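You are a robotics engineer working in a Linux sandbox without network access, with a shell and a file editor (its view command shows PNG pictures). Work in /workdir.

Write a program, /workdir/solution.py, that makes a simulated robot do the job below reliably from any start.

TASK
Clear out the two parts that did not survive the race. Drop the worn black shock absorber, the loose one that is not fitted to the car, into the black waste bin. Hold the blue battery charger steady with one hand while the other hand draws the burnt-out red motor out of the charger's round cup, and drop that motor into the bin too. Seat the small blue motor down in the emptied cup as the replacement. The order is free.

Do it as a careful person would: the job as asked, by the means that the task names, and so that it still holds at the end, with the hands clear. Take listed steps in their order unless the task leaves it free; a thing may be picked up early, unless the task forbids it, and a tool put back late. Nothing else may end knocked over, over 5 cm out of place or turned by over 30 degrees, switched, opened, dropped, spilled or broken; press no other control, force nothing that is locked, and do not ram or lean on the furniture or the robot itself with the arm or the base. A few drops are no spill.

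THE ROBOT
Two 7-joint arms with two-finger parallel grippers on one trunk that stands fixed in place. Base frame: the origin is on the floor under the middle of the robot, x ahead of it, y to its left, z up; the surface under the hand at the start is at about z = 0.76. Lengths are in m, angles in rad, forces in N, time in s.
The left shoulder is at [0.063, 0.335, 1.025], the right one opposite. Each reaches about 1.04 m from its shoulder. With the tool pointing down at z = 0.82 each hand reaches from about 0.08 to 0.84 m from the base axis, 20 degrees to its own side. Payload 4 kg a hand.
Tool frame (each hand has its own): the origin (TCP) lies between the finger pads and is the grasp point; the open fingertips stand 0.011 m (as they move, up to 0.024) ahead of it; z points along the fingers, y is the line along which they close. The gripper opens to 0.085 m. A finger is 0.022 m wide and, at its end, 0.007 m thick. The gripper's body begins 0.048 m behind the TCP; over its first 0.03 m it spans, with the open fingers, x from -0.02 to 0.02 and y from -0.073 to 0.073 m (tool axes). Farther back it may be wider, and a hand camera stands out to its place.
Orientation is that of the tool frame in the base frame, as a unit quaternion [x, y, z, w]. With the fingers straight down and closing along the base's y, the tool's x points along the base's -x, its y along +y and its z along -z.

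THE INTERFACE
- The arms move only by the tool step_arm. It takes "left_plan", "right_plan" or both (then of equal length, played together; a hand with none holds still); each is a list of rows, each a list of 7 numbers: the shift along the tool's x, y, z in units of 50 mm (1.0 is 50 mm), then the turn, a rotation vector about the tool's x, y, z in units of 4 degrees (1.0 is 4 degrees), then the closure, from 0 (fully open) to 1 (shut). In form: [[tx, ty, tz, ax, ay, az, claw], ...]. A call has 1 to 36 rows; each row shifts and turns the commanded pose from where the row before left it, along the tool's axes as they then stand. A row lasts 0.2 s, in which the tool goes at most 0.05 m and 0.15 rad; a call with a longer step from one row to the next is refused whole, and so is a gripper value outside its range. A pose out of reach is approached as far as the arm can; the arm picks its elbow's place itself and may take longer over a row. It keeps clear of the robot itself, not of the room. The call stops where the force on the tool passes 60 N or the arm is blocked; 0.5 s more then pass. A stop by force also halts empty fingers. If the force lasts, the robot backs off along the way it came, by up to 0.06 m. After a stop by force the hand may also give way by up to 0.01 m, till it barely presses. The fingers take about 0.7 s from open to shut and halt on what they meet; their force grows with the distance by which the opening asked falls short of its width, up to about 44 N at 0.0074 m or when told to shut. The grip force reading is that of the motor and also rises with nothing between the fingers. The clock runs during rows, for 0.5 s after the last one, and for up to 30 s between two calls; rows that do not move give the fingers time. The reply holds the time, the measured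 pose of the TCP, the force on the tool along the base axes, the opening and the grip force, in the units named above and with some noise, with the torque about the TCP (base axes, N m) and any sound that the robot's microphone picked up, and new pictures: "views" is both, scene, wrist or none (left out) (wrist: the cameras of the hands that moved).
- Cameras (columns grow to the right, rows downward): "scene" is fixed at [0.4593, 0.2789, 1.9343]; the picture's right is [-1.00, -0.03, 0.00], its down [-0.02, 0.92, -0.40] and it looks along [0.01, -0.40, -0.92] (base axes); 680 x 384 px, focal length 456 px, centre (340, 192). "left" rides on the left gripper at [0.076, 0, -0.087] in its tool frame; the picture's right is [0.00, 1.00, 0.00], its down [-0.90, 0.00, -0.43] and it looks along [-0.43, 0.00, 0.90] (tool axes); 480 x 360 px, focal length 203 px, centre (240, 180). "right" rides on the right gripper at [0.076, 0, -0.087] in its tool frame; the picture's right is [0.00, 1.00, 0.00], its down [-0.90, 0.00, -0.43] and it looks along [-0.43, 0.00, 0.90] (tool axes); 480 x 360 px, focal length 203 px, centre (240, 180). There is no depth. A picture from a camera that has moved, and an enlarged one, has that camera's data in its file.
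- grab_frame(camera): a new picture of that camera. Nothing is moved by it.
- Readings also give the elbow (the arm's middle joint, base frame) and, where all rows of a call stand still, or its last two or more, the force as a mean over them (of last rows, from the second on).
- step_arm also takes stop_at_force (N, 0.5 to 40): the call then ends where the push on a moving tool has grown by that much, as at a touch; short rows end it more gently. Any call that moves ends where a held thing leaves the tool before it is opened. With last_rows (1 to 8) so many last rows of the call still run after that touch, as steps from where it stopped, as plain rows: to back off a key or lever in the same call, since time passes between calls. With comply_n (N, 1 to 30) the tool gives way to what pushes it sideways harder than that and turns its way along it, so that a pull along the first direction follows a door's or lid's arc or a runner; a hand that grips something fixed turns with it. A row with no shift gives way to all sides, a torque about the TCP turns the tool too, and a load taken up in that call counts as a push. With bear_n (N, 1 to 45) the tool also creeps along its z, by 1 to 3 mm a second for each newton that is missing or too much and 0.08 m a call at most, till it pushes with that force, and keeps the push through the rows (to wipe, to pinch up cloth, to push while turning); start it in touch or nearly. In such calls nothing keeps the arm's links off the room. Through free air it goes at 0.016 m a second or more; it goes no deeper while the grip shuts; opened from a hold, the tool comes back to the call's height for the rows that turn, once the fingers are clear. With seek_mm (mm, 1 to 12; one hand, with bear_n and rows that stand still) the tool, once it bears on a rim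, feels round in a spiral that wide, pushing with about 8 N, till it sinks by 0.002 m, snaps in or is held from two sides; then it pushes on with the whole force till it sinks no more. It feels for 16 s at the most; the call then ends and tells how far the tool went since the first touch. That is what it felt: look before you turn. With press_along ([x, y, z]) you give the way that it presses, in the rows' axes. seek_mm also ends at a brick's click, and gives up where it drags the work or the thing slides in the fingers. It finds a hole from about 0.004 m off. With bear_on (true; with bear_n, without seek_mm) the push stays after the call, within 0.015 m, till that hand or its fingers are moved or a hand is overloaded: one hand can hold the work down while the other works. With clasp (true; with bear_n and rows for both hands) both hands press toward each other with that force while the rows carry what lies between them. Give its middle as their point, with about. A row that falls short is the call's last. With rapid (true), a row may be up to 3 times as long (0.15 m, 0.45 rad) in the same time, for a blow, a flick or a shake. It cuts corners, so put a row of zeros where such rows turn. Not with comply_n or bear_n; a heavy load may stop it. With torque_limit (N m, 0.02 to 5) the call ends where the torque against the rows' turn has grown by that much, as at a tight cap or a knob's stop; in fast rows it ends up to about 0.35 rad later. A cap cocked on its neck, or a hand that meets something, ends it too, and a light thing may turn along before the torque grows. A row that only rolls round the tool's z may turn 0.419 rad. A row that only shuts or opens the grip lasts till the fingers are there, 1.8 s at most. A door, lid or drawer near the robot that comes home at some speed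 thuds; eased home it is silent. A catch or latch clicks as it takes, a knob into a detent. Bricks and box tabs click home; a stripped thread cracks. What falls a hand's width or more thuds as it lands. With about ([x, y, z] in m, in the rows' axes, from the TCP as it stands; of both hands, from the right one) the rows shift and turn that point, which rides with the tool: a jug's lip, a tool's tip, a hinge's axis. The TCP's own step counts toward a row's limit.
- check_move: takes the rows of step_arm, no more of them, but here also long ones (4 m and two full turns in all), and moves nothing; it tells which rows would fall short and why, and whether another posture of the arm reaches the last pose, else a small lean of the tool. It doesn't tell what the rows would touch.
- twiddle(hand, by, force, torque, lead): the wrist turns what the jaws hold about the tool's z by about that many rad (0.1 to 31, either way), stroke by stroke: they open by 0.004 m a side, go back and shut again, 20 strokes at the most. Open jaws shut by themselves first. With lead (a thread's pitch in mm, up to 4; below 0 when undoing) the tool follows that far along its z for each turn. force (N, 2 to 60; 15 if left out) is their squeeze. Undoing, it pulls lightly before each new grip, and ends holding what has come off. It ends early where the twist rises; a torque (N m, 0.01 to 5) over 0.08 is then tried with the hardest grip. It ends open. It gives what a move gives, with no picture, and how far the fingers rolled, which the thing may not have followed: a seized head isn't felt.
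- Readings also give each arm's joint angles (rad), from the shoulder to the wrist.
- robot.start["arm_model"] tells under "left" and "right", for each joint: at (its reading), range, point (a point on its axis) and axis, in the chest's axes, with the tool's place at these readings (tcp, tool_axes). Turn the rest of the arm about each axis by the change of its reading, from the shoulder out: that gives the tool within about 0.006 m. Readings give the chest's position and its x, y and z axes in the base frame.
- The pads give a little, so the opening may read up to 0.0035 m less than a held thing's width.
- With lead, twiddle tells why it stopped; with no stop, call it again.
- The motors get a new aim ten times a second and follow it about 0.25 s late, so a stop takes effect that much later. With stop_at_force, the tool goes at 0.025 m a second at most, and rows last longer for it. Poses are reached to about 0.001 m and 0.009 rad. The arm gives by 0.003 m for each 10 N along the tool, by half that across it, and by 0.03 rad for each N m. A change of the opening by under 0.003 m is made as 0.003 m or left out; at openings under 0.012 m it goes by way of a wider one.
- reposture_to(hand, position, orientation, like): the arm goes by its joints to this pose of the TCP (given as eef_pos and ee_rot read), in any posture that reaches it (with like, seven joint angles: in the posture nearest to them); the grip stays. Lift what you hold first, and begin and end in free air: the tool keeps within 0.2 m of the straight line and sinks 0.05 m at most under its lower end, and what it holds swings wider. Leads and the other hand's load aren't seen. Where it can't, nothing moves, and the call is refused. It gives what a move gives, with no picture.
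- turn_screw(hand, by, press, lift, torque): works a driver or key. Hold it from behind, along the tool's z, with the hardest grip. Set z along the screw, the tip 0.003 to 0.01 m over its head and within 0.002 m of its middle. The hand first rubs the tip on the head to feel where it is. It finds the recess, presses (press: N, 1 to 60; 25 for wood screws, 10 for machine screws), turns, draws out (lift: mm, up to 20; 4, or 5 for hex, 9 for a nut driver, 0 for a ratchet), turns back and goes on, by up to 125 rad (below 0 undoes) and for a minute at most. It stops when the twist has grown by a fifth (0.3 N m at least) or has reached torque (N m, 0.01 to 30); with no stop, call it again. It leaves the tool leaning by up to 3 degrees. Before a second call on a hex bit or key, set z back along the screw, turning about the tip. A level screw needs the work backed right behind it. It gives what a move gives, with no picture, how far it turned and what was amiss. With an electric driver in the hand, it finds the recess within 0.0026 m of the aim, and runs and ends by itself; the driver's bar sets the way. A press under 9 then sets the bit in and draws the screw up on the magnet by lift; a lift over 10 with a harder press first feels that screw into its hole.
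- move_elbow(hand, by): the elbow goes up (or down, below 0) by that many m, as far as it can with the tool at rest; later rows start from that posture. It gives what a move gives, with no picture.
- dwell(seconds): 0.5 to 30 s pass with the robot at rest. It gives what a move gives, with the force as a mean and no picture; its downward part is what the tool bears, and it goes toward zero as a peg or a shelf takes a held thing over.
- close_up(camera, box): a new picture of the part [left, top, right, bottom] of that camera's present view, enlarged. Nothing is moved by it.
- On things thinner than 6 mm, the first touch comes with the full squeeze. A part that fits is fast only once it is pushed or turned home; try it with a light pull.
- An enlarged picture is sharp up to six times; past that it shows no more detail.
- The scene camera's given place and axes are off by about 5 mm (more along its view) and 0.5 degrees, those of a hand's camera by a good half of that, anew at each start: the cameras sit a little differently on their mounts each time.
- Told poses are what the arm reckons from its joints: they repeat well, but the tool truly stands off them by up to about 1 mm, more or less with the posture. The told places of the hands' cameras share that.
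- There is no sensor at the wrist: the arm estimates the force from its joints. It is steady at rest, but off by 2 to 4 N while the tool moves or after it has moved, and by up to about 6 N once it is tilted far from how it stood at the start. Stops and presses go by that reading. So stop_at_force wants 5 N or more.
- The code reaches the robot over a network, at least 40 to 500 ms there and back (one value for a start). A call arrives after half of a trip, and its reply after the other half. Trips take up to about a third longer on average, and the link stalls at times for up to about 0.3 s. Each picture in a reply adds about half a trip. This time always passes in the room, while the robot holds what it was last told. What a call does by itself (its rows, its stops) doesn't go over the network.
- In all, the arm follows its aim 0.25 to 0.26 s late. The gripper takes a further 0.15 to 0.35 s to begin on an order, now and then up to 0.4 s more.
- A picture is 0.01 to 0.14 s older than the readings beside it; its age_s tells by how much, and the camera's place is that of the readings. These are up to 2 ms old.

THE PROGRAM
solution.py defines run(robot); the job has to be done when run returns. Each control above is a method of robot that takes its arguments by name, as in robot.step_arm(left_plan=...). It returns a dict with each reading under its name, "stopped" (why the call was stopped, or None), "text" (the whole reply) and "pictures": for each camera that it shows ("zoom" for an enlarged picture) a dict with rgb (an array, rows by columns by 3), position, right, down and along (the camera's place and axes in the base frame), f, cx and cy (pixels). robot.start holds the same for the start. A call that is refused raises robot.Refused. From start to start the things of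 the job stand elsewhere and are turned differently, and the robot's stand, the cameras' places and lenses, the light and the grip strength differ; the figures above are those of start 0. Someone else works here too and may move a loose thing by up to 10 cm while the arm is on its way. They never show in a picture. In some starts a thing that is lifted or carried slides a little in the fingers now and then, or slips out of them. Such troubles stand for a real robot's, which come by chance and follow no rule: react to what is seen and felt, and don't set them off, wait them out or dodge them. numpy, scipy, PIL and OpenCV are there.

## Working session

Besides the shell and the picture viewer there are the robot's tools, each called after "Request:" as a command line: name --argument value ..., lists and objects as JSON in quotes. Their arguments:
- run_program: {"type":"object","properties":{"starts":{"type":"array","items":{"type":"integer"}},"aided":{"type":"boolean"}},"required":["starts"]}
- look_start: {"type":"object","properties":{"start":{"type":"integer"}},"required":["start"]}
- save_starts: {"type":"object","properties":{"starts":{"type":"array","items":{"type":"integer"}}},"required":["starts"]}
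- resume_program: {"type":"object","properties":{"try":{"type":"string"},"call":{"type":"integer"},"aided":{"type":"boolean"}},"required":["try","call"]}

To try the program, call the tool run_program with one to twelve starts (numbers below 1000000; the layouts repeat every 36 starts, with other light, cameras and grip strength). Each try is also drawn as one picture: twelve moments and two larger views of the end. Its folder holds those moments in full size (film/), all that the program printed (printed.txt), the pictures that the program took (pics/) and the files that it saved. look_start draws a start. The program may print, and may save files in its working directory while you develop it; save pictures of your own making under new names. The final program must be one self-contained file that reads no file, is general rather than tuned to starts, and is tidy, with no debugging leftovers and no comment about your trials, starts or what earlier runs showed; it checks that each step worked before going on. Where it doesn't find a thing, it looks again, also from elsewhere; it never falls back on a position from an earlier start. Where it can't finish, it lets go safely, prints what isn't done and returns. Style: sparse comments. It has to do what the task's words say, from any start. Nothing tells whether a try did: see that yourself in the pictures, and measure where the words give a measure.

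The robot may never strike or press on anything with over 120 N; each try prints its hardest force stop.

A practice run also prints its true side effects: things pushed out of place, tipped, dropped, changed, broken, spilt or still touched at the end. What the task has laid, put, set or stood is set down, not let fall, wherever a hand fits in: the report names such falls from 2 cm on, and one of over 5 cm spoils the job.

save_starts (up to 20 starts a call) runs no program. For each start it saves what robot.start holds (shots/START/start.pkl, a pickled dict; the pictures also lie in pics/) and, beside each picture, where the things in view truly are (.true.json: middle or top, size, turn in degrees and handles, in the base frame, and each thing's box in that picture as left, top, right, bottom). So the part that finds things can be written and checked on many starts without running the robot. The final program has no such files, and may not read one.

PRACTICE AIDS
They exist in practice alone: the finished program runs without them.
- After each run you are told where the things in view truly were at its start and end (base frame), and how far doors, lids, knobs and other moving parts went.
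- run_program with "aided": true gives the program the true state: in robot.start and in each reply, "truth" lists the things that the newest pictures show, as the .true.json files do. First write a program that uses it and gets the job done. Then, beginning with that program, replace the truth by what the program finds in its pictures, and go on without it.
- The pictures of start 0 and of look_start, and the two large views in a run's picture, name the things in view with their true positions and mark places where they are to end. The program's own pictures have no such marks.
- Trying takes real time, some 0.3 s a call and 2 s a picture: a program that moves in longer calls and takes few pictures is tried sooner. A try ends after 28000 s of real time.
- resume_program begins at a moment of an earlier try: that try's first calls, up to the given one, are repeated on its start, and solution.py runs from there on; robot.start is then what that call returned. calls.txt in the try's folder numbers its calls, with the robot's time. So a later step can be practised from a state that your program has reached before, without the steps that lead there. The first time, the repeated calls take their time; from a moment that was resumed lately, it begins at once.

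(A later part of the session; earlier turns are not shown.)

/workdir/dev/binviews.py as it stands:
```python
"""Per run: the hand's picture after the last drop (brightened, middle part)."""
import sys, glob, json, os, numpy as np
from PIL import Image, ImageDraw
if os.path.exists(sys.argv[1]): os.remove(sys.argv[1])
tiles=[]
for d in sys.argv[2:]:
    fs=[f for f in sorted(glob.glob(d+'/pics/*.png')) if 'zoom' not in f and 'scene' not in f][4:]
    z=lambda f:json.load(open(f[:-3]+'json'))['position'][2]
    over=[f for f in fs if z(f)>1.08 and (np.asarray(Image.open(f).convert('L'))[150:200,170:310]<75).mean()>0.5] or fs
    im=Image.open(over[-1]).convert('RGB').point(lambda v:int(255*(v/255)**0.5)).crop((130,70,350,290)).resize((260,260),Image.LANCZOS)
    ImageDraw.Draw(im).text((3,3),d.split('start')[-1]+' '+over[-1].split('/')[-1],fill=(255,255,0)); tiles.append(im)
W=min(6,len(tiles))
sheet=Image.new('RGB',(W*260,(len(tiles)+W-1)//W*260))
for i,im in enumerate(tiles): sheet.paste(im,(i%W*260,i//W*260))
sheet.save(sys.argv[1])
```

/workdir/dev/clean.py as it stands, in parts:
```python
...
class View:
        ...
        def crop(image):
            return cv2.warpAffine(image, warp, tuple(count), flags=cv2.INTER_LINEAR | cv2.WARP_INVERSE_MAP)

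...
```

View /workdir/v/a.png

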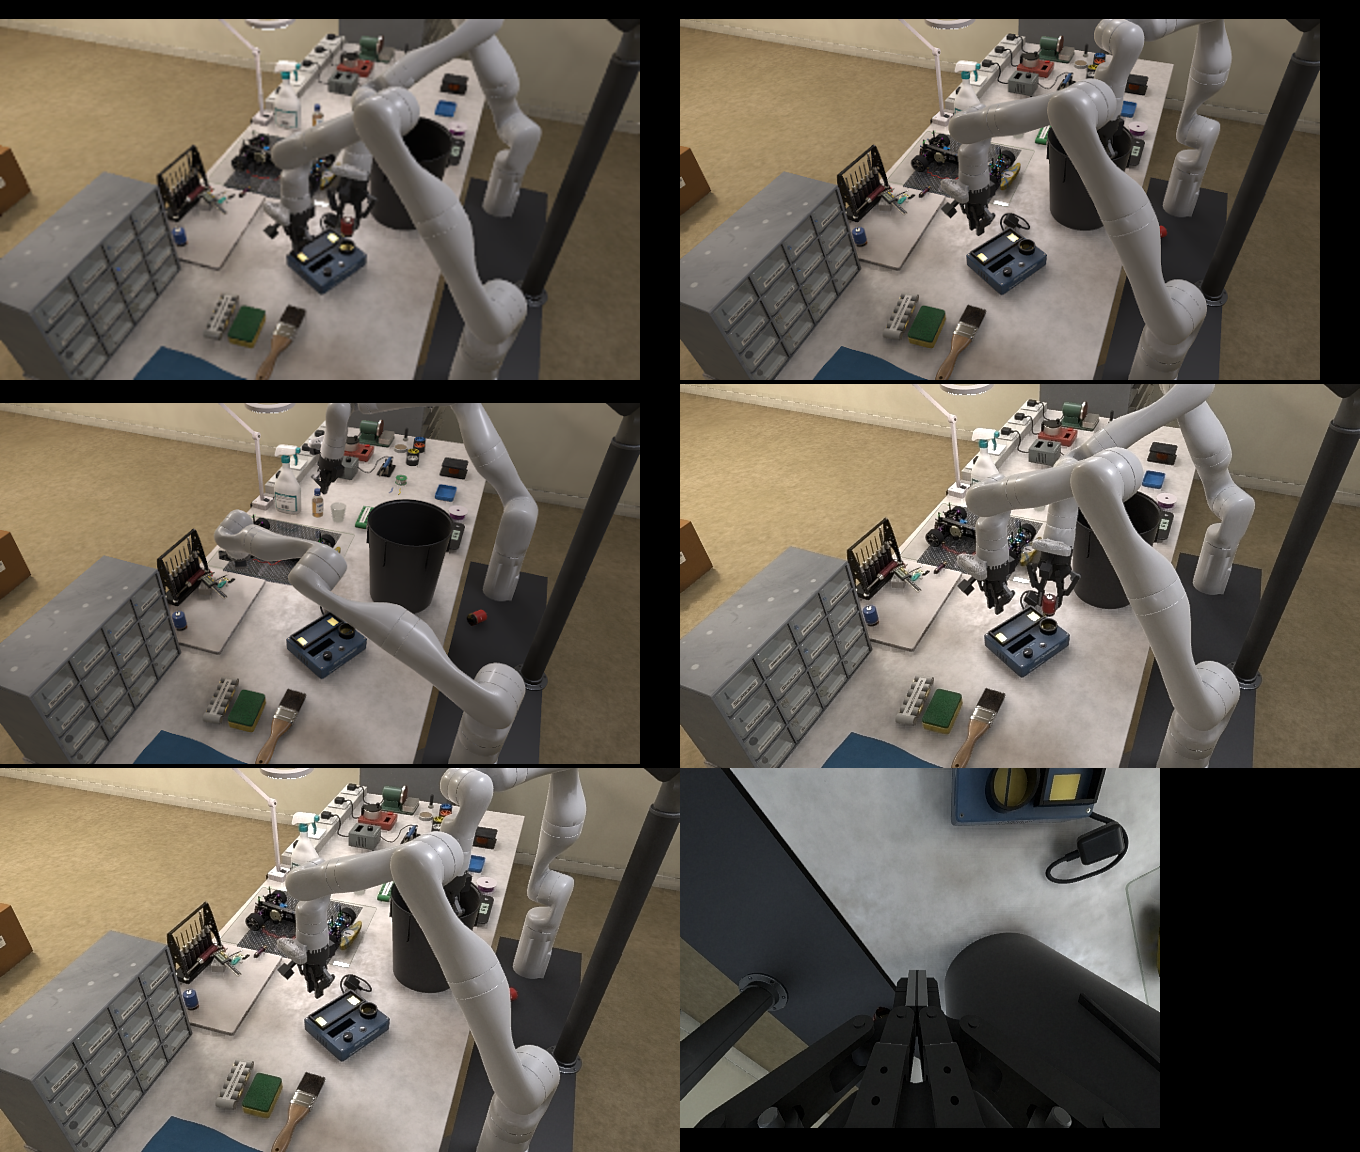

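```bash
cd /workdir/runs; python ../dev/binviews.py /workdir/v/x.png 079_start828002 079_start846695 079_start852926 079_start877850 079_start884081 079_start890312; cat ../dev/p1_model.py
```

```text
"""Bins the worn shock absorber and the red motor, and seats the blue motor in the charger's cup."""
import contextlib
import itertools

import cv2
import numpy as np
from scipy.sparse.csgraph import connected_components, dijkstra
from scipy.spatial.transform import Rotation

HANDS = ("left", "right")
UP = np.array([0.0, 0.0, 1.0])
TABLE_Z, BOARD_Z, PLATE_Z = 0.76, 0.773, 0.765
OPEN = 0.085
CAMERA = np.array([0.076, 0.0, -0.087])
NAMES = {"red": "red motor", "blue": "blue motor", "shock": "shock absorber", "bin": "waste bin",
         "charger": "charger", "bench": "bench"}

BIN_RADIUS, BIN_FOOT_RADIUS, BIN_TOP = 0.12, 0.097, 1.03
MOTOR_RADIUS, MOTOR_CAN, MOTOR_SHAFT = 0.018, 0.05, 0.066
SHOCK_RADIUS, SHOCK_LENGTH = 0.008, 0.061

# The charger, in its own frame.
DECK_Z, CUP_FLOOR_Z, CUP_RIM_Z, TRAY_RIM_Z = 0.8, 0.802, 0.82, 0.812
DECK = (-0.085, 0.085, -0.075, 0.075)
CUP, DIAL, KEY = np.array([[0.055, -0.022], [-0.045, -0.055], [0.005, -0.056]])
TRAY_WALLS = ((-0.075, 0.075, 0.008, 0.012), (-0.075, 0.075, 0.064, 0.068),
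              (-0.075, -0.071, 0.008, 0.068), (0.071, 0.075, 0.008, 0.068))

# The bench, from the middle of its pit board. Solids are (x0, x1, y0, y1, top).
TABLE = (-0.71, 0.13, -1.5, 0.585)
BOARD, PLATE, BOARD_YAW = (-0.13, 0.13, -0.164, 0.164), (-0.333, 0.1, -0.515, -0.182), 0.038
# The ends of each edge of the dark mat under the car, and the direction of its lighter side.
MAT_EDGES = np.array([[(-0.255, -0.1785), (-0.11, -0.17), (0, 1)], [(-0.11, -0.17), (0.02, -0.1682), (0, 1)],
                      [(-0.2668, -0.184), (-0.268, -0.21), (-1, 0)], [(0.0342, -0.184), (0.0342, -0.24), (1, 0)]])
CALIPER = ((-0.005, 0.06, -0.11, -0.03, 0.812), (-0.04, 0.0, -0.052, -0.022, 0.806), (-0.069, -0.04, -0.035, -0.011, 0.806))
FIXTURES = (
    (-0.046, 0.126, 0.191, 0.596, 1.06),  # drawer cabinet
    (0.054, 0.128, -0.136, 0.042, 0.83), (0.07, 0.112, -0.136, 0.042, 0.95),  # tool stand
    (-0.032, 0.015, -0.136, -0.07, 0.78),  # small parts
    (-0.275, -0.205, -0.43, -0.24, 0.826), (-0.012, 0.06, -0.452, -0.262, 0.826),  # car
    (-0.315, 0.065, -0.39, -0.28, 0.864), (-0.21, 0.0, -0.42, -0.25, 0.79),
    (-0.075, 0.04, -0.63, -0.57, 1.03), (-0.158, -0.112, -0.63, -0.585, 0.872),  # bottles
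    (-0.25, -0.19, -0.632, -0.572, 0.82), (-0.41, -0.29, -0.72, -0.568, 0.784),  # cup, packs
    (-0.68, -0.465, -0.718, -0.548, 0.785), (-0.7, 0.13, -1.5, -0.74, 0.9),  # scale, far tools
    (-0.335, -0.195, 0.222, 0.365, 0.793), (-0.425, -0.36, 0.195, 0.428, 0.777),  # sponge, brush
    (-0.365, -0.115, 0.405, 0.59, 0.764),  # cloth
)
LAMP_RING = (-0.068, -0.446, 0.11, 1.225, 1.265)
LAMP_ARM = ((0.06, -0.56, 0.77), (0.088, -0.601, 1.056), (0.2, -0.471, 1.27), (0.03, -0.455, 1.25))


def unit(v):
    return v / np.linalg.norm(v, axis=-1, keepdims=True)


def turn(axis, angle):
    return Rotation.from_rotvec(np.multiply.outer(angle, axis)).as_matrix()


def heading(angle):
    return np.stack([np.cos(angle), np.sin(angle), np.zeros_like(angle)], -1)


def leaning(azimuth, tilt, roll=0.0):
    """Tool axes with the fingers tilted from straight down toward the azimuth, camera outward."""
    return turn(UP, azimuth) @ turn([0, -1, 0], tilt) @ np.diag([1.0, -1, -1]) @ turn(UP, roll)


def upright(x, y, z, yaw=0.0):
    """A pose is a position and a rotation."""
    return np.array([x, y, z]), turn(UP, yaw)


def yaw_of(pose):
    return np.arctan2(pose[1][1, 0], pose[1][0, 0])


def placed(pose, xy):
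    return np.asarray(xy) @ pose[1][:2, :2].T + pose[0][:2]


def local(pose, points):
    return (points[..., :2] - pose[0][:2]) @ pose[1][:2, :2]


def ramp(x, zero, one):
    return np.clip((x - zero) / (one - zero), 0, 1)


def grid(*ranges):
    return [g.ravel() for g in np.meshgrid(*ranges, indexing="ij")]


def within(rect, xy, margin=0.0):
    x, y = xy[..., 0], xy[..., 1]
    return (x > rect[0] - margin) & (x < rect[1] + margin) & (y > rect[2] - margin) & (y < rect[3] + margin)


def box(pose, x0, x1, y0, y1, top, bottom=0.7):
    middle = placed(pose, [(x0 + x1) / 2, (y0 + y1) / 2])
    return [*middle, yaw_of(pose), (x1 - x0) / 2, (y1 - y0) / 2, 0.0, bottom, top]


def post(xy, radius, top, bottom=0.7):
    return [xy[0], xy[1], 0.0, 0.0, 0.0, radius, bottom, top]


def distance_to(solids, points):
    """Distance from each point to the nearest of the upright boxes, posts and tubes (radius below 0)."""
    x, y, z = (np.ascontiguousarray(points[..., i], np.float32) for i in range(3))
    nearest = np.full(x.shape, 9.0, np.float32)
    for cx, cy, yaw, hx, hy, radius, bottom, top in np.asarray(solids, np.float32):
        c, s, dx, dy = np.cos(yaw), np.sin(yaw), x - cx, y - cy
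        u, v = np.abs(c * dx + s * dy) - hx, np.abs(c * dy - s * dx) - hy
        side = np.sqrt(np.maximum(u, 0) ** 2 + np.maximum(v, 0) ** 2) + np.minimum(np.maximum(u, v), 0) - abs(radius)
        side = side if radius >= 0 else np.abs(side) - 0.012
        over = np.maximum(z - top, bottom - z)
        outside = np.sqrt(np.maximum(side, 0) ** 2 + np.maximum(over, 0) ** 2)
        np.minimum(nearest, outside + np.minimum(np.maximum(side, over), 0), out=nearest)
    return nearest


def board_of(bench):
    return bench[0], bench[1] @ turn(UP, BOARD_YAW)


def bench_solids(pose):
    board = np.add(BOARD, [-0.002, 0.002, -0.002, 0.002])
    solids = [box(pose, *TABLE, TABLE_Z), box(board_of(pose), *board, BOARD_Z), box(board_of(pose), *PLATE, PLATE_Z)]
    solids.append(post(placed(pose, LAMP_RING[:2]), LAMP_RING[2], LAMP_RING[4], LAMP_RING[3]))
    for a, b in itertools.pairwise(np.array(LAMP_ARM)):
        solids += [post(placed(pose, p[:2]), 0.03, p[2] + 0.03, p[2] - 0.03) for p in np.linspace(a, b, 6)[1:]]
    return solids


def bin_solids(pose):
    return [post(pose[0], BIN_RADIUS + 0.004, BIN_TOP, 0.88), post(pose[0], 0.112, 0.88, 0.82), post(pose[0], 0.104, 0.82)]


def bin_wall_solids(pose):
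    return [post(pose[0], -0.117, BIN_TOP + 0.005, 0.97), post(pose[0], -0.112, 0.97, 0.9), post(pose[0], -0.106, 0.9)]


def charger_solids(pose):
    return [box(pose, *DECK, DECK_Z), *(box(pose, *wall, TRAY_RIM_Z) for wall in TRAY_WALLS),
            post(placed(pose, CUP), 0.024, CUP_RIM_Z), post(placed(pose, DIAL), 0.014, 0.82),
            post(placed(pose, KEY), 0.012, 0.81)]


def motor_solids(pose):
    base, axis = pose[0], pose[1][:, 2]
    if axis[2] > 0.95:
        return [post(base, MOTOR_RADIUS, base[2] + MOTOR_CAN), post(base, 0.005, base[2] + MOTOR_SHAFT)]
    level, run = upright(*base, np.arctan2(axis[1], axis[0])), np.hypot(*axis[:2])
    top = base[2] + MOTOR_RADIUS * run + max(0, axis[2]) * MOTOR_CAN
    return [box(level, 0, MOTOR_CAN * run, -MOTOR_RADIUS, MOTOR_RADIUS, top - 0.008),
            box(level, 0, MOTOR_CAN * run, -0.012, 0.012, top)]


def shock_solids(pose):
    return [post(pose[0] + pose[1][:, 2] * along, radius, pose[0][2] + radius) for along, radius in
            ((-0.027, 0.003), (-0.016, 0.008), (-0.008, 0.007), (0, 0.007), (0.008, 0.007), (0.014, 0.007), (0.027, 0.003))]


SOLIDS = {"bench": bench_solids, "bin": bin_solids, "charger": charger_solids,
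          "red": motor_solids, "blue": motor_solids, "shock": shock_solids}


def tip_reach(width):
    """How far the fingertips stand ahead of the TCP at this opening."""
    return np.sqrt(0.0575 ** 2 - (0.037 - (OPEN - width) / 2) ** 2) - 0.033


def hand_balls(width):
    """The hand as balls (x, y, z, radius, wanted clearance) in the tool frame."""
    half, tip, swing = width / 2, tip_reach(width), 0.8 * (1 - width / OPEN)
    knuckle = np.array([0.0306 + 0.0315 * np.cos(swing), -0.092 + 0.0315 * np.sin(swing)])
    joint = np.array([half + 0.024, tip - 0.052])
    finger = [(x, half + 0.004, tip - back, 0.004, 0.0) for x in (-0.007, 0.007) for back in (0.004, 0.014)]
    finger += [(x, half + 0.007, tip - 0.028, 0.008, 0.002) for x in (-0.005, 0.005)]
    finger += [(0, half + 0.011, tip - 0.046, 0.014, 0.003), (0, 0.02, -0.072, 0.025, 0.004)]
    finger += [(0, *p, 0.011, 0.004) for p in (joint, (joint + knuckle) / 2, knuckle)]
    balls = finger + [(x, -y, z, r, c) for x, y, z, r, c in finger]
    balls += [(0, 0, z, 0.042, 0.008) for z in (-0.127, -0.165, -0.2, -0.235, -0.27)]
    balls += [(-0.04, 0, -0.102, 0.025, 0.006), (0.081, 0, -0.101, 0.022, 0.006)]
    balls += [(0.064, y, -0.156, 0.021, 0.008) for y in (-0.03, 0, 0.03)]
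    return np.array(balls)


class Arm:
    """Kinematics of one arm, for many postures at once."""

    def __init__(self, model, chest, axes):
        self.at, self.limits = np.array(model["at"]), np.array(model["range"])
        self.points = np.array(model["point"]) @ axes + chest
        self.axes = unit(np.array(model["axis"]) @ axes)
        self.tcp = np.array(model["tcp"]) @ axes + chest
        self.tool = Rotation.from_matrix((np.array(model["tool_axes"]) @ axes).T).as_matrix()
        self.skew = np.cross(np.eye(3)[None], self.axes[:, None])
        self.shoulder = self.points[1]

    def forward(self, q):
        """TCP, tool axes, joint points and joint axes."""
        angle = (np.atleast_2d(q) - self.at)[..., None, None]
        spins = np.eye(3) + np.sin(angle) * self.skew + (1 - np.cos(angle)) * (self.skew @ self.skew)
        points, axes = np.empty((2, len(angle), 7, 3))
        points[:, 0], axes[:, 0], frame = self.points[0], self.axes[0], spins[:, 0]
        for j in range(1, 7):
            points[:, j] = points[:, j - 1] + frame @ (self.points[j] - self.points[j - 1])
            axes[:, j] = frame @ self.axes[j]
            frame = frame @ spins[:, j]
        return points[:, 6] + frame @ (self.tcp - self.points[6]), frame @ self.tool, points, axes

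    def inverse(self, q, position, rotation, rounds, damping=1e-5):
        """Least joint motion from q toward the poses, as the robot does it; also tells which are reached."""
        for done in range(rounds + 1):
            p, r, points, axes = self.forward(q)
            twist = Rotation.from_matrix(rotation @ r.transpose(0, 2, 1)).as_rotvec()
            error = np.hstack([position - p, twist])
            if done == rounds:
                return q, (np.linalg.norm(error[:, :3], axis=1) < 0.001) & (np.linalg.norm(twist, axis=1) < 0.01)
            jt = np.concatenate([np.cross(axes, p[:, None] - points), axes], 2)
            step = (jt @ np.linalg.solve(jt.transpose(0, 2, 1) @ jt + damping * np.eye(6), error[..., None]))[..., 0]
            step *= np.minimum(1, 0.5 / (np.abs(step).max(1, keepdims=True) + 1e-9))
            q = np.clip(q + step, *self.limits.T)

    def postures(self, position, rotation, swivels=(-0.8, 0.0, 0.8)):
        """Elbow-up postures that reach the poses, and the index of the pose that each belongs to."""
        wrist = position - 0.31 * rotation[:, :, 2] - self.shoulder
        span = np.linalg.norm(wrist, axis=1)
        near = np.flatnonzero((span < 0.732) & (span > 0.26))
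        if not len(near):
            return np.empty((0, 7)), near
        index = np.repeat(near, 2 * len(swivels))
        swivel = np.tile(np.repeat(swivels, 2), len(near))
        wrist, span = wrist[index], span[index]
        line = wrist / span[:, None]
        side = unit(np.cross(line, UP))
        out = np.cross(side, line) * np.cos(swivel)[:, None] + side * np.sin(swivel)[:, None]
        along = (0.4208 ** 2 - 0.3143 ** 2 + span ** 2) / (2 * span)
        elbow = line * along[:, None] + out * np.sqrt(0.4208 ** 2 - along ** 2)[:, None]
        q = np.tile([0.0, 0.6, 0.0, 1.0, 0.0, 1.0, 0.0], (len(index), 1))
        q[1::2, 5] = -1.0
        links = (unit(elbow), unit(wrist - elbow), rotation[index, :, 2])
        for j, link in zip((0, 2, 4), links):
            for k in (j, j + 1):
                _, r, points, axes = self.forward(q)
                now = r[:, :, 2] if j == 4 else points[:, j + 3] - points[:, j + 1]
                q[:, k] += angle_about(axes[:, k], now, link)
        _, r, _, axes = self.forward(q)
        q[:, 6] += angle_about(axes[:, 6], r[:, :, 0], rotation[index, :, 0])
        q = np.clip((q + np.pi) % (2 * np.pi) - np.pi, *self.limits.T)
        q, reached = self.inverse(q, position[index], rotation[index], 5, 1e-4)
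        return q[reached], index[reached]

    def follow(self, q, positions, rotations):
        """Postures (posture, step, joint) along tool paths, and which paths can be followed."""
        trail, good = [], np.ones(len(q), bool)
        for k in range(positions.shape[1]):
            after, reached = self.inverse(q, positions[:, k], rotations[:, k], 2)
            good &= reached & (np.abs(after - q).max(1) < 0.45)
            q = after
            trail.append(q)
        return np.stack(trail, 1), good

    def slack(self, q):
        """Distance from the nearest joint limit."""
        return np.minimum(q - self.limits[:, 0], self.limits[:, 1] - q).min(-1)

    def body(self, q, balls):
        """Centres, radii and wanted clearances of the balls that stand for the arm and its hand."""
        p, r, points, _ = self.forward(q)
        shoulder, elbow, wrist = points[:, 1, None], points[:, 3, None], points[:, 5, None]
        upper = shoulder + (elbow - shoulder) * np.linspace(0.2, 1, 8)[:, None]
        fore = elbow + (wrist - elbow) * np.linspace(0.15, 1, 7)[:, None]
        hand = p[:, None] + balls[:, :3] @ r.transpose(0, 2, 1)
        radii = np.r_[[0.053] * 6, 0.058, 0.066, 0.056, [0.046] * 4, 0.05, 0.056, balls[:, 3]]
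        return np.concatenate([upper, fore, hand], 1), radii, np.r_[[0.012] * 15, balls[:, 4]]


def angle_about(axis, a, b):
    a, b = (v - axis * (v * axis).sum(-1, keepdims=True) for v in (a, b))
    return np.arctan2((np.cross(a, b) * axis).sum(-1), (a * b).sum(-1))


def gap_between(centres, radii, other, other_radii):
    """Least distance between each of many sets of balls and one other set."""
    a, b = centres.astype(np.float32), other.astype(np.float32)
    square = (a * a).sum(-1)[..., None] + (b * b).sum(-1) - 2 * a @ b.T
    return ((np.sqrt(np.maximum(square, 0)) - other_radii.astype(np.float32)).min(-1) - radii).min(-1)
```

View /workdir/v/x.png

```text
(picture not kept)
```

```bash
cd /workdir; cat dev/p3_vision.py; ls dev shots | head -90
```

```text
def drum(kind, radius, z0, z1, centre=(0.0, 0.0), top_radius=None):
    ring = heading(np.arange(32) * np.pi / 16)
    return kind, np.vstack([ring * radius + [*centre, z0], ring * (top_radius or radius) + [*centre, z1]])


def slab(kind, x0, x1, y0, y1, z0, z1=None):
    return kind, np.array(list(itertools.product((x0, x1), (y0, y1), (z0, z0 if z1 is None else z1))))


def joined(*parts):
    return parts[0][0], np.vstack([corners for _, corners in parts])


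def motor_looks(colour):
    return [joined(drum(colour, 0.018, 0.013, 0.048), drum(colour, 0.015, 0.013, 0.0508)), drum("bell", 0.017, 0, 0.01),
            drum("any", 0.0178, 0.01, 0.013), drum("any", 0.0065, 0.0508, 0.0535), drum("any", 0.0016, 0.0535, 0.066)]


# How the things look: convex parts in the thing's frame, each with its kind of colour, the main one first.
LOOKS = {
    "bench": [slab("rough", -0.85, 0.27, -1.2, 0.72, -0.001), slab("plain", *TABLE, 0.0),
              slab("rough", -0.265, 0.037, -0.517, -0.183, 0.005), slab("dark", -0.68, -0.465, -0.718, -0.548, 0.02),
              slab("deck", -0.357, -0.122, 0.415, 0.582, 0.003), slab("green", -0.333, -0.267, 0.258, 0.355, 0.03),
              slab("dark", -0.418, -0.368, 0.203, 0.26, 0.01), slab("brass", -0.41, -0.365, -0.72, -0.585, 0.02),
              slab("green", -0.338, -0.293, -0.71, -0.575, 0.02), slab("any", -0.046, 0.126, 0.191, 0.596, 0.0, 0.3),
              slab("any", 0.054, 0.128, -0.136, 0.042, 0.0, 0.15), slab("any", -0.71, 0.13, -1.5, -0.75, 0.001)],
    "bin": [drum("dark", BIN_FOOT_RADIUS, 0.0, BIN_TOP - TABLE_Z, top_radius=BIN_RADIUS)],
    "charger": [joined(slab("deck", -0.085, 0.085, -0.072, 0.072, -0.04, 0.0),
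                       slab("deck", -0.082, 0.082, -0.075, 0.075, -0.04, 0.0)),
                slab("brass", -0.069, -0.047, 0.024, 0.052, 0.0), slab("brass", 0.047, 0.069, 0.024, 0.052, 0.0),
                slab("dark", -0.0727, 0.0077, -0.0262, -0.0024, 0.0), *(slab("dark", *wall, 0.0, 0.0115) for wall in TRAY_WALLS),
                drum("dark", 0.0118, 0.0, 0.0155, DIAL), drum("cup", 0.0236, 0.0, 0.018, CUP)],
    "red": motor_looks("red"),
    "blue": motor_looks("blue"),
    "shock": [drum("plum", 0.006, -0.01, 0.016), drum("dim", 0.0078, -0.0225, -0.01), drum("dim", 0.0035, -0.03, -0.0225),
              drum("dim", 0.007, 0.016, 0.019), drum("gold", 0.0028, 0.021, 0.03)],
}
# The mix of red, green and blue in which each kind stands out.
CONTRAST = {"deck": (-1, 0, 1), "dark": (-0.3, -0.3, -0.3), "cup": (-0.3, -0.3, -0.3), "bell": (-0.3, -0.3, -0.3),
            "brass": (1, 0.5, -0.5),
            "red": (1, -1, 0), "blue": (-0.3, -1, 1.1), "dim": (-0.3, -0.3, -0.3), "plum": (0.2, -1, 0.2),
            "gold": (0.5, 0.5, -1)}


def middle_of(name):
    return LOOKS[name][0][1].mean(0)


def sort_colours(colour):
    """How much each pixel of a white-balanced picture is of each kind of colour."""
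    red, green, blue = cv2.split(np.log(colour + 0.06))
    warm, cool, light = red - green, blue - green, colour.max(2)
    lit = ramp(light, 0.08, 0.16)
    kinds = {
        "dark": ramp(light, 0.38, 0.26),
        "dim": ramp(light, 0.7, 0.55),
        "plain": ramp(np.hypot(warm, cool), 0.16, 0.1) * ramp(light, 0.58, 0.72),
        "deck": ramp(cool - warm, 0.12, 0.24) * ramp(cool, 0.02, 0.08) * ramp(cool, 0.36, 0.28) * lit,
        "blue": ramp(cool, 0.26, 0.34) * ramp(warm, -0.05, -0.15) * lit,
        "red": ramp(warm, 0.35, 0.55) * ramp(cool, -0.4, -0.28) * lit,
        "green": ramp(warm, -0.15, -0.3) * ramp(cool, -0.05, -0.15) * lit,
        "gold": ramp(cool, -0.15, -0.3) * ramp(warm, -0.15, -0.05) * lit,
        "plum": ramp(warm + cool, 0.12, 0.25) * ramp(abs(warm - 0.25), 0.5, 0.38) * ramp(cool, -0.08, -0.02) * lit,
    }
    kinds["brass"] = np.maximum(kinds["gold"] * ramp(cool, -0.28, -0.38), ramp(light, 1.15, 1.3))
    kinds["cup"] = np.max([kinds[k] for k in ("dark", "red", "blue", "brass")], axis=0)
    kinds["bell"] = np.maximum(kinds["dark"], kinds["gold"]) * (1 - kinds["red"]) * (1 - kinds["blue"])
    kinds["rough"] = 1 - kinds["plain"]
    return kinds


def lattice(step, count):
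    steps = np.arange(-count, count + 1) * step
    return np.transpose(grid(steps, steps, [0.0]))


def fill(image, polygon, value):
    cv2.fillConvexPoly(image, np.round(np.clip(polygon, -1e4, 1e4) * 16).astype(np.int32), value, shift=4)


def sample(image, pixels):
    return cv2.remap(image, pixels.astype(np.float32), None, cv2.INTER_LINEAR)


def rings(centres, radii):
    """Directions that graze the balls, seen from the origin."""
    distance = np.linalg.norm(centres, axis=1, keepdims=True)
    line, sine = centres / distance, np.minimum(radii[:, None] / distance, 0.99)
    side = unit(np.cross(line, [0.6, 0.8, 0.01]))
    angle = np.arange(16)[:, None, None] * np.pi / 8
    rim = line * np.sqrt(1 - sine ** 2) + sine * (side * np.cos(angle) + np.cross(line, side) * np.sin(angle))
    return rim.transpose(1, 0, 2)


class View:
    """A picture with its camera, sorted by colour, and without the robot's own parts."""

    def __init__(self, picture, white, centres, radii):
        self.eye, self.f = np.array(picture["position"]), picture["f"]
        self.axes = np.array([picture[key] for key in ("right", "down", "along")])
        self.centre = np.array([picture["cx"], picture["cy"]]) - 0.5
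        colour = cv2.GaussianBlur(np.array(picture["rgb"], np.float32), (0, 0), 0.7)
        self.size = np.array(colour.shape[1::-1])
        self.free = np.ones(colour.shape[:2], np.float32)
        for rim in rings(centres - self.eye, radii):
            if (rim @ self.axes[2]).min() > 0.02:
                fill(self.free, self.project(self.eye + rim), 0)
        self.white = self.bench_colour(colour) if white is None else white
        self.colour = (colour / self.white).astype(np.float32)
        self.kinds = sort_colours(self.colour)
        self.match = {kind: (share - 0.4) / 0.6 * self.free for kind, share in self.kinds.items()}

    def bench_colour(self, colour):
        x, y = np.meshgrid(np.arange(0.25, 0.95, 0.01), np.arange(-0.5, 0.5, 0.01))
        pixels = self.project(np.dstack([x, y, 0 * x + TABLE_Z]))
        seen = sample(colour, pixels)[sample(self.free, pixels) > 0.9]
        seen = seen if len(seen) > 300 else colour.reshape(-1, 3)
        seen = seen[np.argsort(seen.sum(1))]
        return np.median(seen[int(0.65 * len(seen)):int(0.92 * len(seen))], axis=0)

    def project(self, points):
        ahead = (points - self.eye) @ self.axes.T
        return self.f * ahead[..., :2] / np.maximum(ahead[..., 2:], 0.004) + self.centre

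    def on_level(self, pixel, z):
        ray = np.r_[(pixel - self.centre) / self.f, 1] @ self.axes
        return self.eye + ray * (z - self.eye[2]) / min(ray[2], -1e-3)

    def outlines(self, name, pose):
        """Kind, corners and their pixels of each part's outline, the rearmost part first."""
        height, found = (self.eye - pose[0]) @ pose[1][:, 2], []
        for kind, corners in sorted(LOOKS[name], key=lambda part: -abs(height - part[1][:, 2].mean())):
            pixels = self.project(corners @ pose[1].T + pose[0])
            hull = cv2.convexHull(pixels.astype(np.float32), returnPoints=False)[:, 0]
            found.append((kind, corners[hull], pixels[hull]))
        return found

    def likeness(self, name, pose):
        """How well the thing in this pose explains the picture (up to 1), and the share of it that is in view."""
        outlines = self.outlines(name, pose)
        pixels = np.vstack([outline[2] for outline in outlines])
        span = np.ptp(pixels, axis=0).max()
        if span > 4 * self.size[0] or span < 4 or np.any(pixels.max(0) < 0) or np.any(pixels.min(0) > self.size):
            return 0.0, 0.0
        step = max(span / 70, 0.5)
        corner, count = pixels.min(0) - 6 * step, (np.ptp(pixels, axis=0) / step + 13).astype(int)
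        label = np.zeros(count[::-1], np.uint8)
        for k, (_, _, polygon) in enumerate(outlines):
            fill(label, (polygon - corner) / step, k + 1)
        warp = np.array([[step, 0, corner[0]], [0, step, corner[1]]])

        def crop(image):
            return cv2.warpAffine(image, warp, tuple(count), flags=cv2.INTER_LINEAR | cv2.WARP_INVERSE_MAP)

        free, outside = crop(self.free), cv2.dilate(label, np.ones((3, 3))) == 0
        total, area, seen = 0.0, 0.0, free[label > 0].mean()
        for kind in {outline[0] for outline in outlines} - {"any"}:
            mask = np.array([False] + [outline[0] == kind for outline in outlines])[label]
            if mask.any():
                around = (cv2.dilate(np.uint8(mask), np.ones((11, 11))) > 0) & ~mask
                spill = (crop(self.kinds[kind]) * outside * free)[around].sum() / (free[around].sum() + 1)
                weight = {"gold": 3, "dim": 0.4}.get(kind, 1)
                total += weight * (crop(self.match[kind])[mask].sum() - spill * free[mask].sum())
                area += weight * free[mask].sum()
                if kind == LOOKS[name][0][0]:
                    seen = min(seen, free[mask].mean())
        return total / (area + 1), seen

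    def edges(self, name, pose, reach):
        """Points on the thing's outlines, their normals in the picture, and the pixels of the edges found there."""
        outlines = self.outlines(name, pose)
        label = np.zeros(self.size[::-1], np.float32)
        for k, (_, _, polygon) in enumerate(outlines):
            fill(label, polygon, k + 1)
        kinds = np.array(["any"] + [outline[0] for outline in outlines])
        mixes = np.array([CONTRAST.get(kind, (0, 0, 0)) for kind in kinds], float)
        points, normals, owners = [], [], []
        for k, (_, corners, polygon) in enumerate(outlines):
            sides = np.roll(polygon, -1, 0) - polygon
            lengths = np.linalg.norm(sides, axis=1)
            run = np.r_[0, np.cumsum(lengths)]
            place = np.interp(np.arange(1, run[-1], 3), run, np.arange(len(run)))
            side = place.astype(int)
            points.append(corners[side] + (np.roll(corners, -1, 0) - corners)[side] * (place - side)[:, None])
            normals.append(sides[side, ::-1] * [1, -1] / lengths[side, None])
            owners.append(np.full(len(side), k + 1))
        pixels = self.project(np.vstack(points) @ pose[1].T + pose[0])
        shown = np.all((pixels > 0) & (pixels < self.size), axis=1)
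        points, normals, owners = (np.concatenate(part)[shown] for part in (points, normals, owners))
        pixels = pixels[shown]
        if not shown.any():
            return points, normals, pixels
        offsets = np.arange(-reach - 1, reach + 1.1, 0.5)
        lines = pixels[:, None] + normals[:, None] * offsets[:, None]
        inner, outer = cv2.remap(label, (pixels[:, None] + normals[:, None] * [[-1.5], [1.5]]).astype(np.float32),
                                 None, cv2.INTER_NEAREST).astype(int).T
        mix = mixes[inner] - mixes[outer]
        profile = (sample(self.colour, lines) * mix[:, None]).sum(2)
        slope = profile[:, :-4] - profile[:, 4:]
        peak = np.argmax(slope * np.exp(-0.5 * (offsets[2:-2] / reach) ** 2), axis=1).clip(1, slope.shape[1] - 2)
        before, top, after = (slope[np.arange(len(peak)), peak + k] for k in (-1, 0, 1))
        good = (inner == owners) & (outer < owners) & (sample(self.free, lines).min(1) > 0.9)
        good &= (top > 0.035) & (top >= before) & (top >= after)
        found = offsets[peak + 2] + 0.25 * (after - before) / np.maximum(2 * top - before - after, 1e-6)
        return points[good], normals[good], (pixels + normals * found[:, None])[good]

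    def fit(self, name, pose, give, axes=np.eye(3), reach=0.005):
        """Lays the thing's outlines on the picture's edges; give is its freedom along and about the axes."""
        middle = middle_of(name)
        scale = self.f / np.linalg.norm(pose[0] - self.eye)

        def moved(x):
            rotation = Rotation.from_rotvec(axes @ (x[3:] * give[3:])).as_matrix() @ pose[1]
            return pose[0] + axes @ (x[:3] * give[:3]) + (pose[1] - rotation) @ middle, rotation

        def misses(x):
            p, r = moved(x)
            return ((self.project(points @ r.T + p) - pixels) * normals).sum(1)

        x, give = np.zeros(6), np.array(give)
        for share in (1, 0.7, 0.4, 0.2, 0.1):
            width = max(reach * scale * share, 2.0)
            points, normals, pixels = self.edges(name, moved(x), int(np.ceil(width)))
            if len(points) < 12:
                break
            for _ in range(3):
                miss = misses(x)
                slopes = np.array([misses(x + 1e-3 * e) - miss for e in np.eye(6)]) * 1e3
                weighted = slopes * min(1, 40 / len(miss)) / (0.3 * width) ** 2 / (1 + (miss / (0.4 * width)) ** 2) ** 2
                x = x - np.linalg.solve(weighted @ slopes.T + np.eye(6), weighted @ miss + x)
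        return moved(x)

    def contrast(self, darker, lighter):
        """For each row of darker points, how well it stands out from the row of lighter ones beside it."""
        light, a, b = np.log(self.colour.max(2) + 0.04), self.project(darker), self.project(lighter)
        rise = np.tanh((sample(light, b) - sample(light, a)) / 0.7)
        return (sample(self.free, a) * sample(self.free, b) * (rise - 0.3)).mean(1)

    def rim_near(self, point):
        """The middle of the bin's rim, a ring that is darker within; None unless it stands out near the point."""
        ring, middle = heading(np.arange(90) * np.pi / 45), np.r_[point[:2], BIN_TOP]
        for step, count, band in ((0.005, 26, 0.007), (0.001, 8, 0.004)):
            middles = middle + lattice(step, count)
            contrast = self.contrast(*(middles[:, None] + ring * (BIN_RADIUS + side) for side in (-band, band)))
            middle = middles[np.argmax(contrast)]
            rivals = contrast[np.linalg.norm(middles - middle, axis=1) > 0.025]
            if len(rivals) and contrast.max() < max(0.15, rivals.max() + 0.08):
                return None
        return middle

    def bench_error(self, bench):
        """How far the bench stands from this pose, judged by the edges of its mat if they are seen from above."""
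        line = self.eye - np.r_[placed(board_of(bench), MAT_EDGES[1, 0]), TABLE_Z]
        if np.linalg.norm(line) > 0.45 or unit(line)[2] < 0.85:
            return np.zeros(3)
        points, shifts = np.linspace(MAT_EDGES[:, 0], MAT_EDGES[:, 1], 12), lattice(0.001, 12)
        rows = [placed(board_of(bench), points + side * MAT_EDGES[:, 2]).reshape(-1, 2) for side in (-0.002, 0.002)]
        contrast = self.contrast(*(np.c_[row, np.full(len(row), TABLE_Z + 0.002)] + shifts[:, None] for row in rows))
        contrast -= 2 * np.linalg.norm(shifts, axis=1)
        return shifts[np.argmax(contrast)] * (contrast.max() > 0.17)

    def blobs(self, kind, z):
        """Pixels at the middle of the larger patches of a kind of colour that lie over the floor."""
        mask = cv2.morphologyEx(np.uint8(self.kinds[kind] * self.free > 0.5), cv2.MORPH_CLOSE, np.ones((3, 3)))
        _, _, stats, middles = cv2.connectedComponentsWithStats(mask)
        return [pixel for pixel, area in zip(middles[1:], stats[1:, 4]) if area >= 8
                and area * (np.linalg.norm(self.on_level(pixel, z) - self.eye) / self.f) ** 2 > 8e-5]


def likeness(views, name, pose):
    scores, shares = np.array([view.likeness(name, pose) for view in views]).T
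    return scores @ shares / max(shares.sum(), 0.5 if name in ("bin", "charger") else 0.9)


def polish(views, name, pose, step, swing=0.0, shares=(1, 0.5, 0.25)):
    """Shifts and turns the thing on its level for as long as that makes it more like the pictures."""
    best, moves = likeness(views, name, pose), np.eye(3 if swing else 2, 3) * [step, step, swing]
    for share in shares:
        for _ in range(8):
            pivot = pose[1] @ middle_of(name)
            tries = [(pose[0] + [x, y, 0] + pivot - turn(UP, yaw) @ pivot, turn(UP, yaw) @ pose[1])
                     for x, y, yaw in np.vstack([moves, -moves]) * share]
            scores = [likeness(views, name, candidate) for candidate in tries]
            if max(scores) <= best:
                break
            best, pose = max(scores), tries[np.argmax(scores)]
    return best, pose


def overlay(views, name, z, level, cell, yaws, most=3):
    """Scores and poses at height z in which the thing's top view lies best on the pictures, flattened to a level."""
    half = int(max(np.abs(corners[:, :2]).max() for _, corners in LOOKS[name]) * 1.1 / cell) + 1
    xs, ys = np.arange(-half, 1.3 / cell + half) * cell, np.arange(-0.9 / cell - half, 0.9 / cell + half) * cell
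    x, y = np.meshgrid(xs, ys)
    pixels = [view.project(np.dstack([x, y, 0 * x + level])) for view in views]
    kinds = sorted({kind for kind, _ in LOOKS[name]} - {"any"})
    plans = {kind: sum(sample(view.match[kind], at) for view, at in zip(views, pixels)) for kind in kinds}
    scores = []
    for yaw in yaws:
        label = np.zeros((2 * half + 1, 2 * half + 1), np.uint8)
        for kind, corners in LOOKS[name]:
            polygon = cv2.convexHull(np.float32(corners @ turn(UP, yaw)[:2].T / cell + half))
            fill(label, polygon, kinds.index(kind) + 1 if kind in kinds else 0)
        masks = [np.float32(label == k + 1) for k in range(len(kinds))]
        scores.append(sum(cv2.matchTemplate(plans[kind], mask, cv2.TM_CCORR) / np.sqrt(mask.sum() + 1)
                          for kind, mask in zip(kinds, masks)))
    scores, poses = np.array(scores), []
    for _ in range(most):
        k, row, column = np.unravel_index(np.argmax(scores), scores.shape)
        poses.append((scores[k, row, column], upright(xs[column + half], ys[row + half], z, yaws[k])))
        alike = np.cos(yaws - yaws[k]) > 0.8
        scores[alike, max(row - half // 2, 0):row + half // 2, max(column - half // 2, 0):column + half // 2] = -np.inf
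    return poses


def rests(name, level):
    """Ways in which a small thing may rest: its rotation, and the height of its main part over the surface."""
    def tipped(tilt, count):
        return turn(UP, np.arange(count) * 2 * np.pi / count) @ turn([0, 1, 0], tilt)

    if name == "shock":
        return [(r, SHOCK_RADIUS) for r in tipped(np.pi / 2, 20)]
    askew_in_cup = [(r, 0.038) for r in tipped(0.75, 10)] if level == DECK_Z else []
    return [(np.eye(3), 0.032), *((r, MOTOR_RADIUS) for r in tipped(np.pi / 2, 12)), *askew_in_cup]


def pointing(axis):
    return Rotation.align_vectors([axis], [UP])[0].as_matrix()


def best_first(found):
    return sorted(found, key=lambda entry: -entry[0])


def mount_error(view, tool, width):
    """How far a hand's camera sits from its told place, in the tool frame, judged by the finger pads."""
    y, tip = width / 2, tip_reach(width)
    # The ends of each edge of a pad, and the direction of its lighter side.
    edges = np.array([[(0.011, y + 0.0014, tip - 0.035), (0.011, y + 0.0014, tip - 0.002), (0, 1, 0)],
                      [(0.011, y + 0.0075, tip - 0.035), (0.011, y + 0.0075, tip - 0.018), (0, -1, 0)],
                      [(0.011, y + 0.002, tip - 0.0375), (0.011, y + 0.007, tip - 0.0375), (0, 0, 1)],
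                      [(-0.011, y, tip - 0.035), (-0.011, y, tip - 0.004), (0, -1, 0)],
                      [(-0.008, y, tip), (0.009, y, tip), (0, -1, 0)]])
    edges = np.vstack([edges, edges * [1, -1, 1]])
    points = np.linspace(edges[:, 0], edges[:, 1], 7)
    lighter, darker = ((points + side * edges[:, 2]).reshape(-1, 3) for side in (0.0008, -0.0008))
    light, error = np.log(view.colour.mean(2) + 0.05), np.zeros(3)
    for step in (0.001, 0.0002):
        errors = error + np.transpose(grid(np.arange(-11, 12), np.arange(-11, 12), np.arange(-18, 19))) * step @ view.axes
        a, b = (sample(light, view.project(tool[0] + side @ tool[1].T - errors[:, None])) for side in (lighter, darker))
        contrast = np.tanh((a - b) / 0.35).mean(1)
        error = errors[np.argmax(contrast)]
    return error @ tool[1] if contrast.max() > 0.5 else np.zeros(3)
dev:
aided.py
allfake.sh
base0.py
binshift.py
binviews.py
brief.sh
build.sh
c1.py
cal.py
carve.py
clean.py
cord1.py
cord2.py
cord3.py
cord4.py
cord5.py
ed.py
exp.py
exp_cal.py
exp_cord.py
exp_dump.py
exp_end.py
exp_far.py
exp_grip.py
fake.py
final_036.py
final_044.py
final_052.py
final_066.py
final_068.py
final_072.py
final_074.py
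final_076.py
final_079.py
geo.py
gr.py
grid.py
harness.py
kin0.py
logs.py
mont.py
old
p1_model.py
p2_pilot.py
p3_vision.py
p3b_sight.py
p4_job.py
q1.py
q10.py
q11.py
q12.py
q13.py
q14.py
q15.py
q16.py
q17.py
q18.py
q19.py
q2.py
q20.py
q21.py
q22.py
q23.py
q24.py
q25.py
q3.py
q30.py
q31.py
q32.py
q33.py
q34.py
q35.py
q35b.py
q36.py
q37.py
q38.py
q4.py
q5.py
q6.py
q7.py
q8.py
q9.py
rl.py
sheet.py
skews.py
spot.py
t1.py
t2.py
tops.py
```

```bash
cd /workdir/runs; ls 079_start828002/pics/*.png | xargs -n1 basename | tr '\n' ' '; python - <<'E'
from PIL import Image, ImageDraw
import glob
fs=[f for f in sorted(glob.glob('079_start828002/pics/*.png')) if int(f.split('/')[-1][:3])>=45][:16]
S=Image.new('RGB',(400*4,300*4))
for k,f in enumerate(fs):
    im=Image.open(f).convert('RGB').point(lambda v:int(255*(v/255)**0.6)).resize((400,300))
    ImageDraw.Draw(im).text((3,3),f.split('/')[-1],fill=(255,255,0)); S.paste(im,((k%4)*400,(k//4)*300))
S.save('/workdir/v/a.png')
E
```

```text
000_left.png 000_right.png 000_scene.png 001_scene.png 002_left.png 003_right.png 009_left.png 010_zoom.png 015_left.png 016_zoom.png 019_left.png 022_left.png 033_right.png 034_zoom.png 038_right.png 040_right.png 049_scene.png 052_right.png 058_right.png 065_left.png 066_zoom.png 070_left.png 072_left.png 077_scene.png 081_left.png 088_left.png 095_left.png 096_zoom.png 099_left.png 101_left.png 107_left.png 108_zoom.png 109_zoom.png 115_left.png 116_zoom.png 117_zoom.png 
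```

View /workdir/v/a.png

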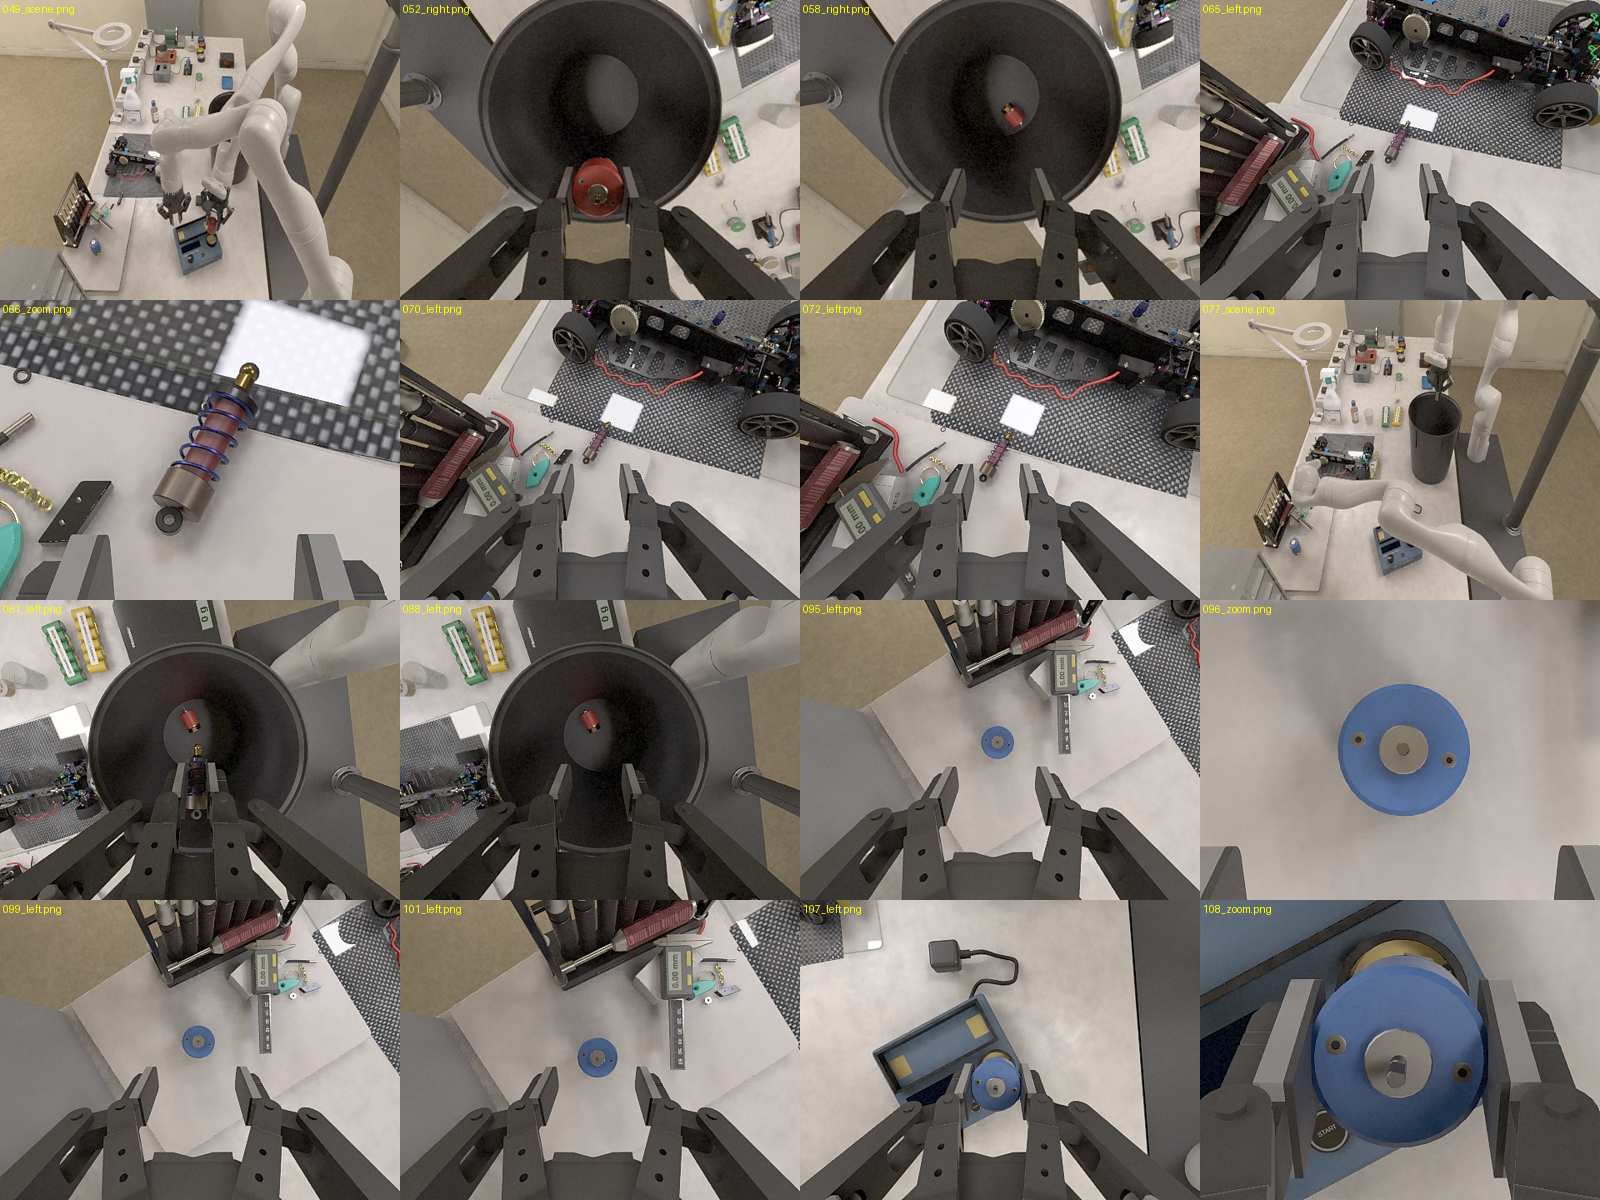

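```bash
cd /workdir/runs; python - <<'E'
from PIL import Image
S=Image.new('RGB',(1600,800))
for k,f in enumerate(['081_left','088_left']):
    im=Image.open(f'079_start828002/pics/{f}.png').convert('RGB').point(lambda v:int(255*min(1,(v/110))**0.6)).crop((175,100,305,230)).resize((800,800),Image.LANCZOS)
    S.paste(im,(800*k,0))
S.save('/workdir/v/a.png')
E
sed -n 58,75p 079_start828002/calls.txt | paste - - -
```

```text
58 111.4 s step_arm	59 113.4 s step_arm	60 113.7 s grab_frame
61 120.7 s reposture_to	62 126.9 s step_arm	63 127.1 s grab_frame
64 130.3 s step_arm	65 131.7 s step_arm	66 132.9 s step_arm
67 135.1 s step_arm	68 135.3 s grab_frame	69 136.9 s step_arm
70 144.6 s step_arm	71 147.1 s reposture_to	72 149.2 s reposture_to
73 150.2 s step_arm	74 150.4 s grab_frame	75 150.8 s close_up
```

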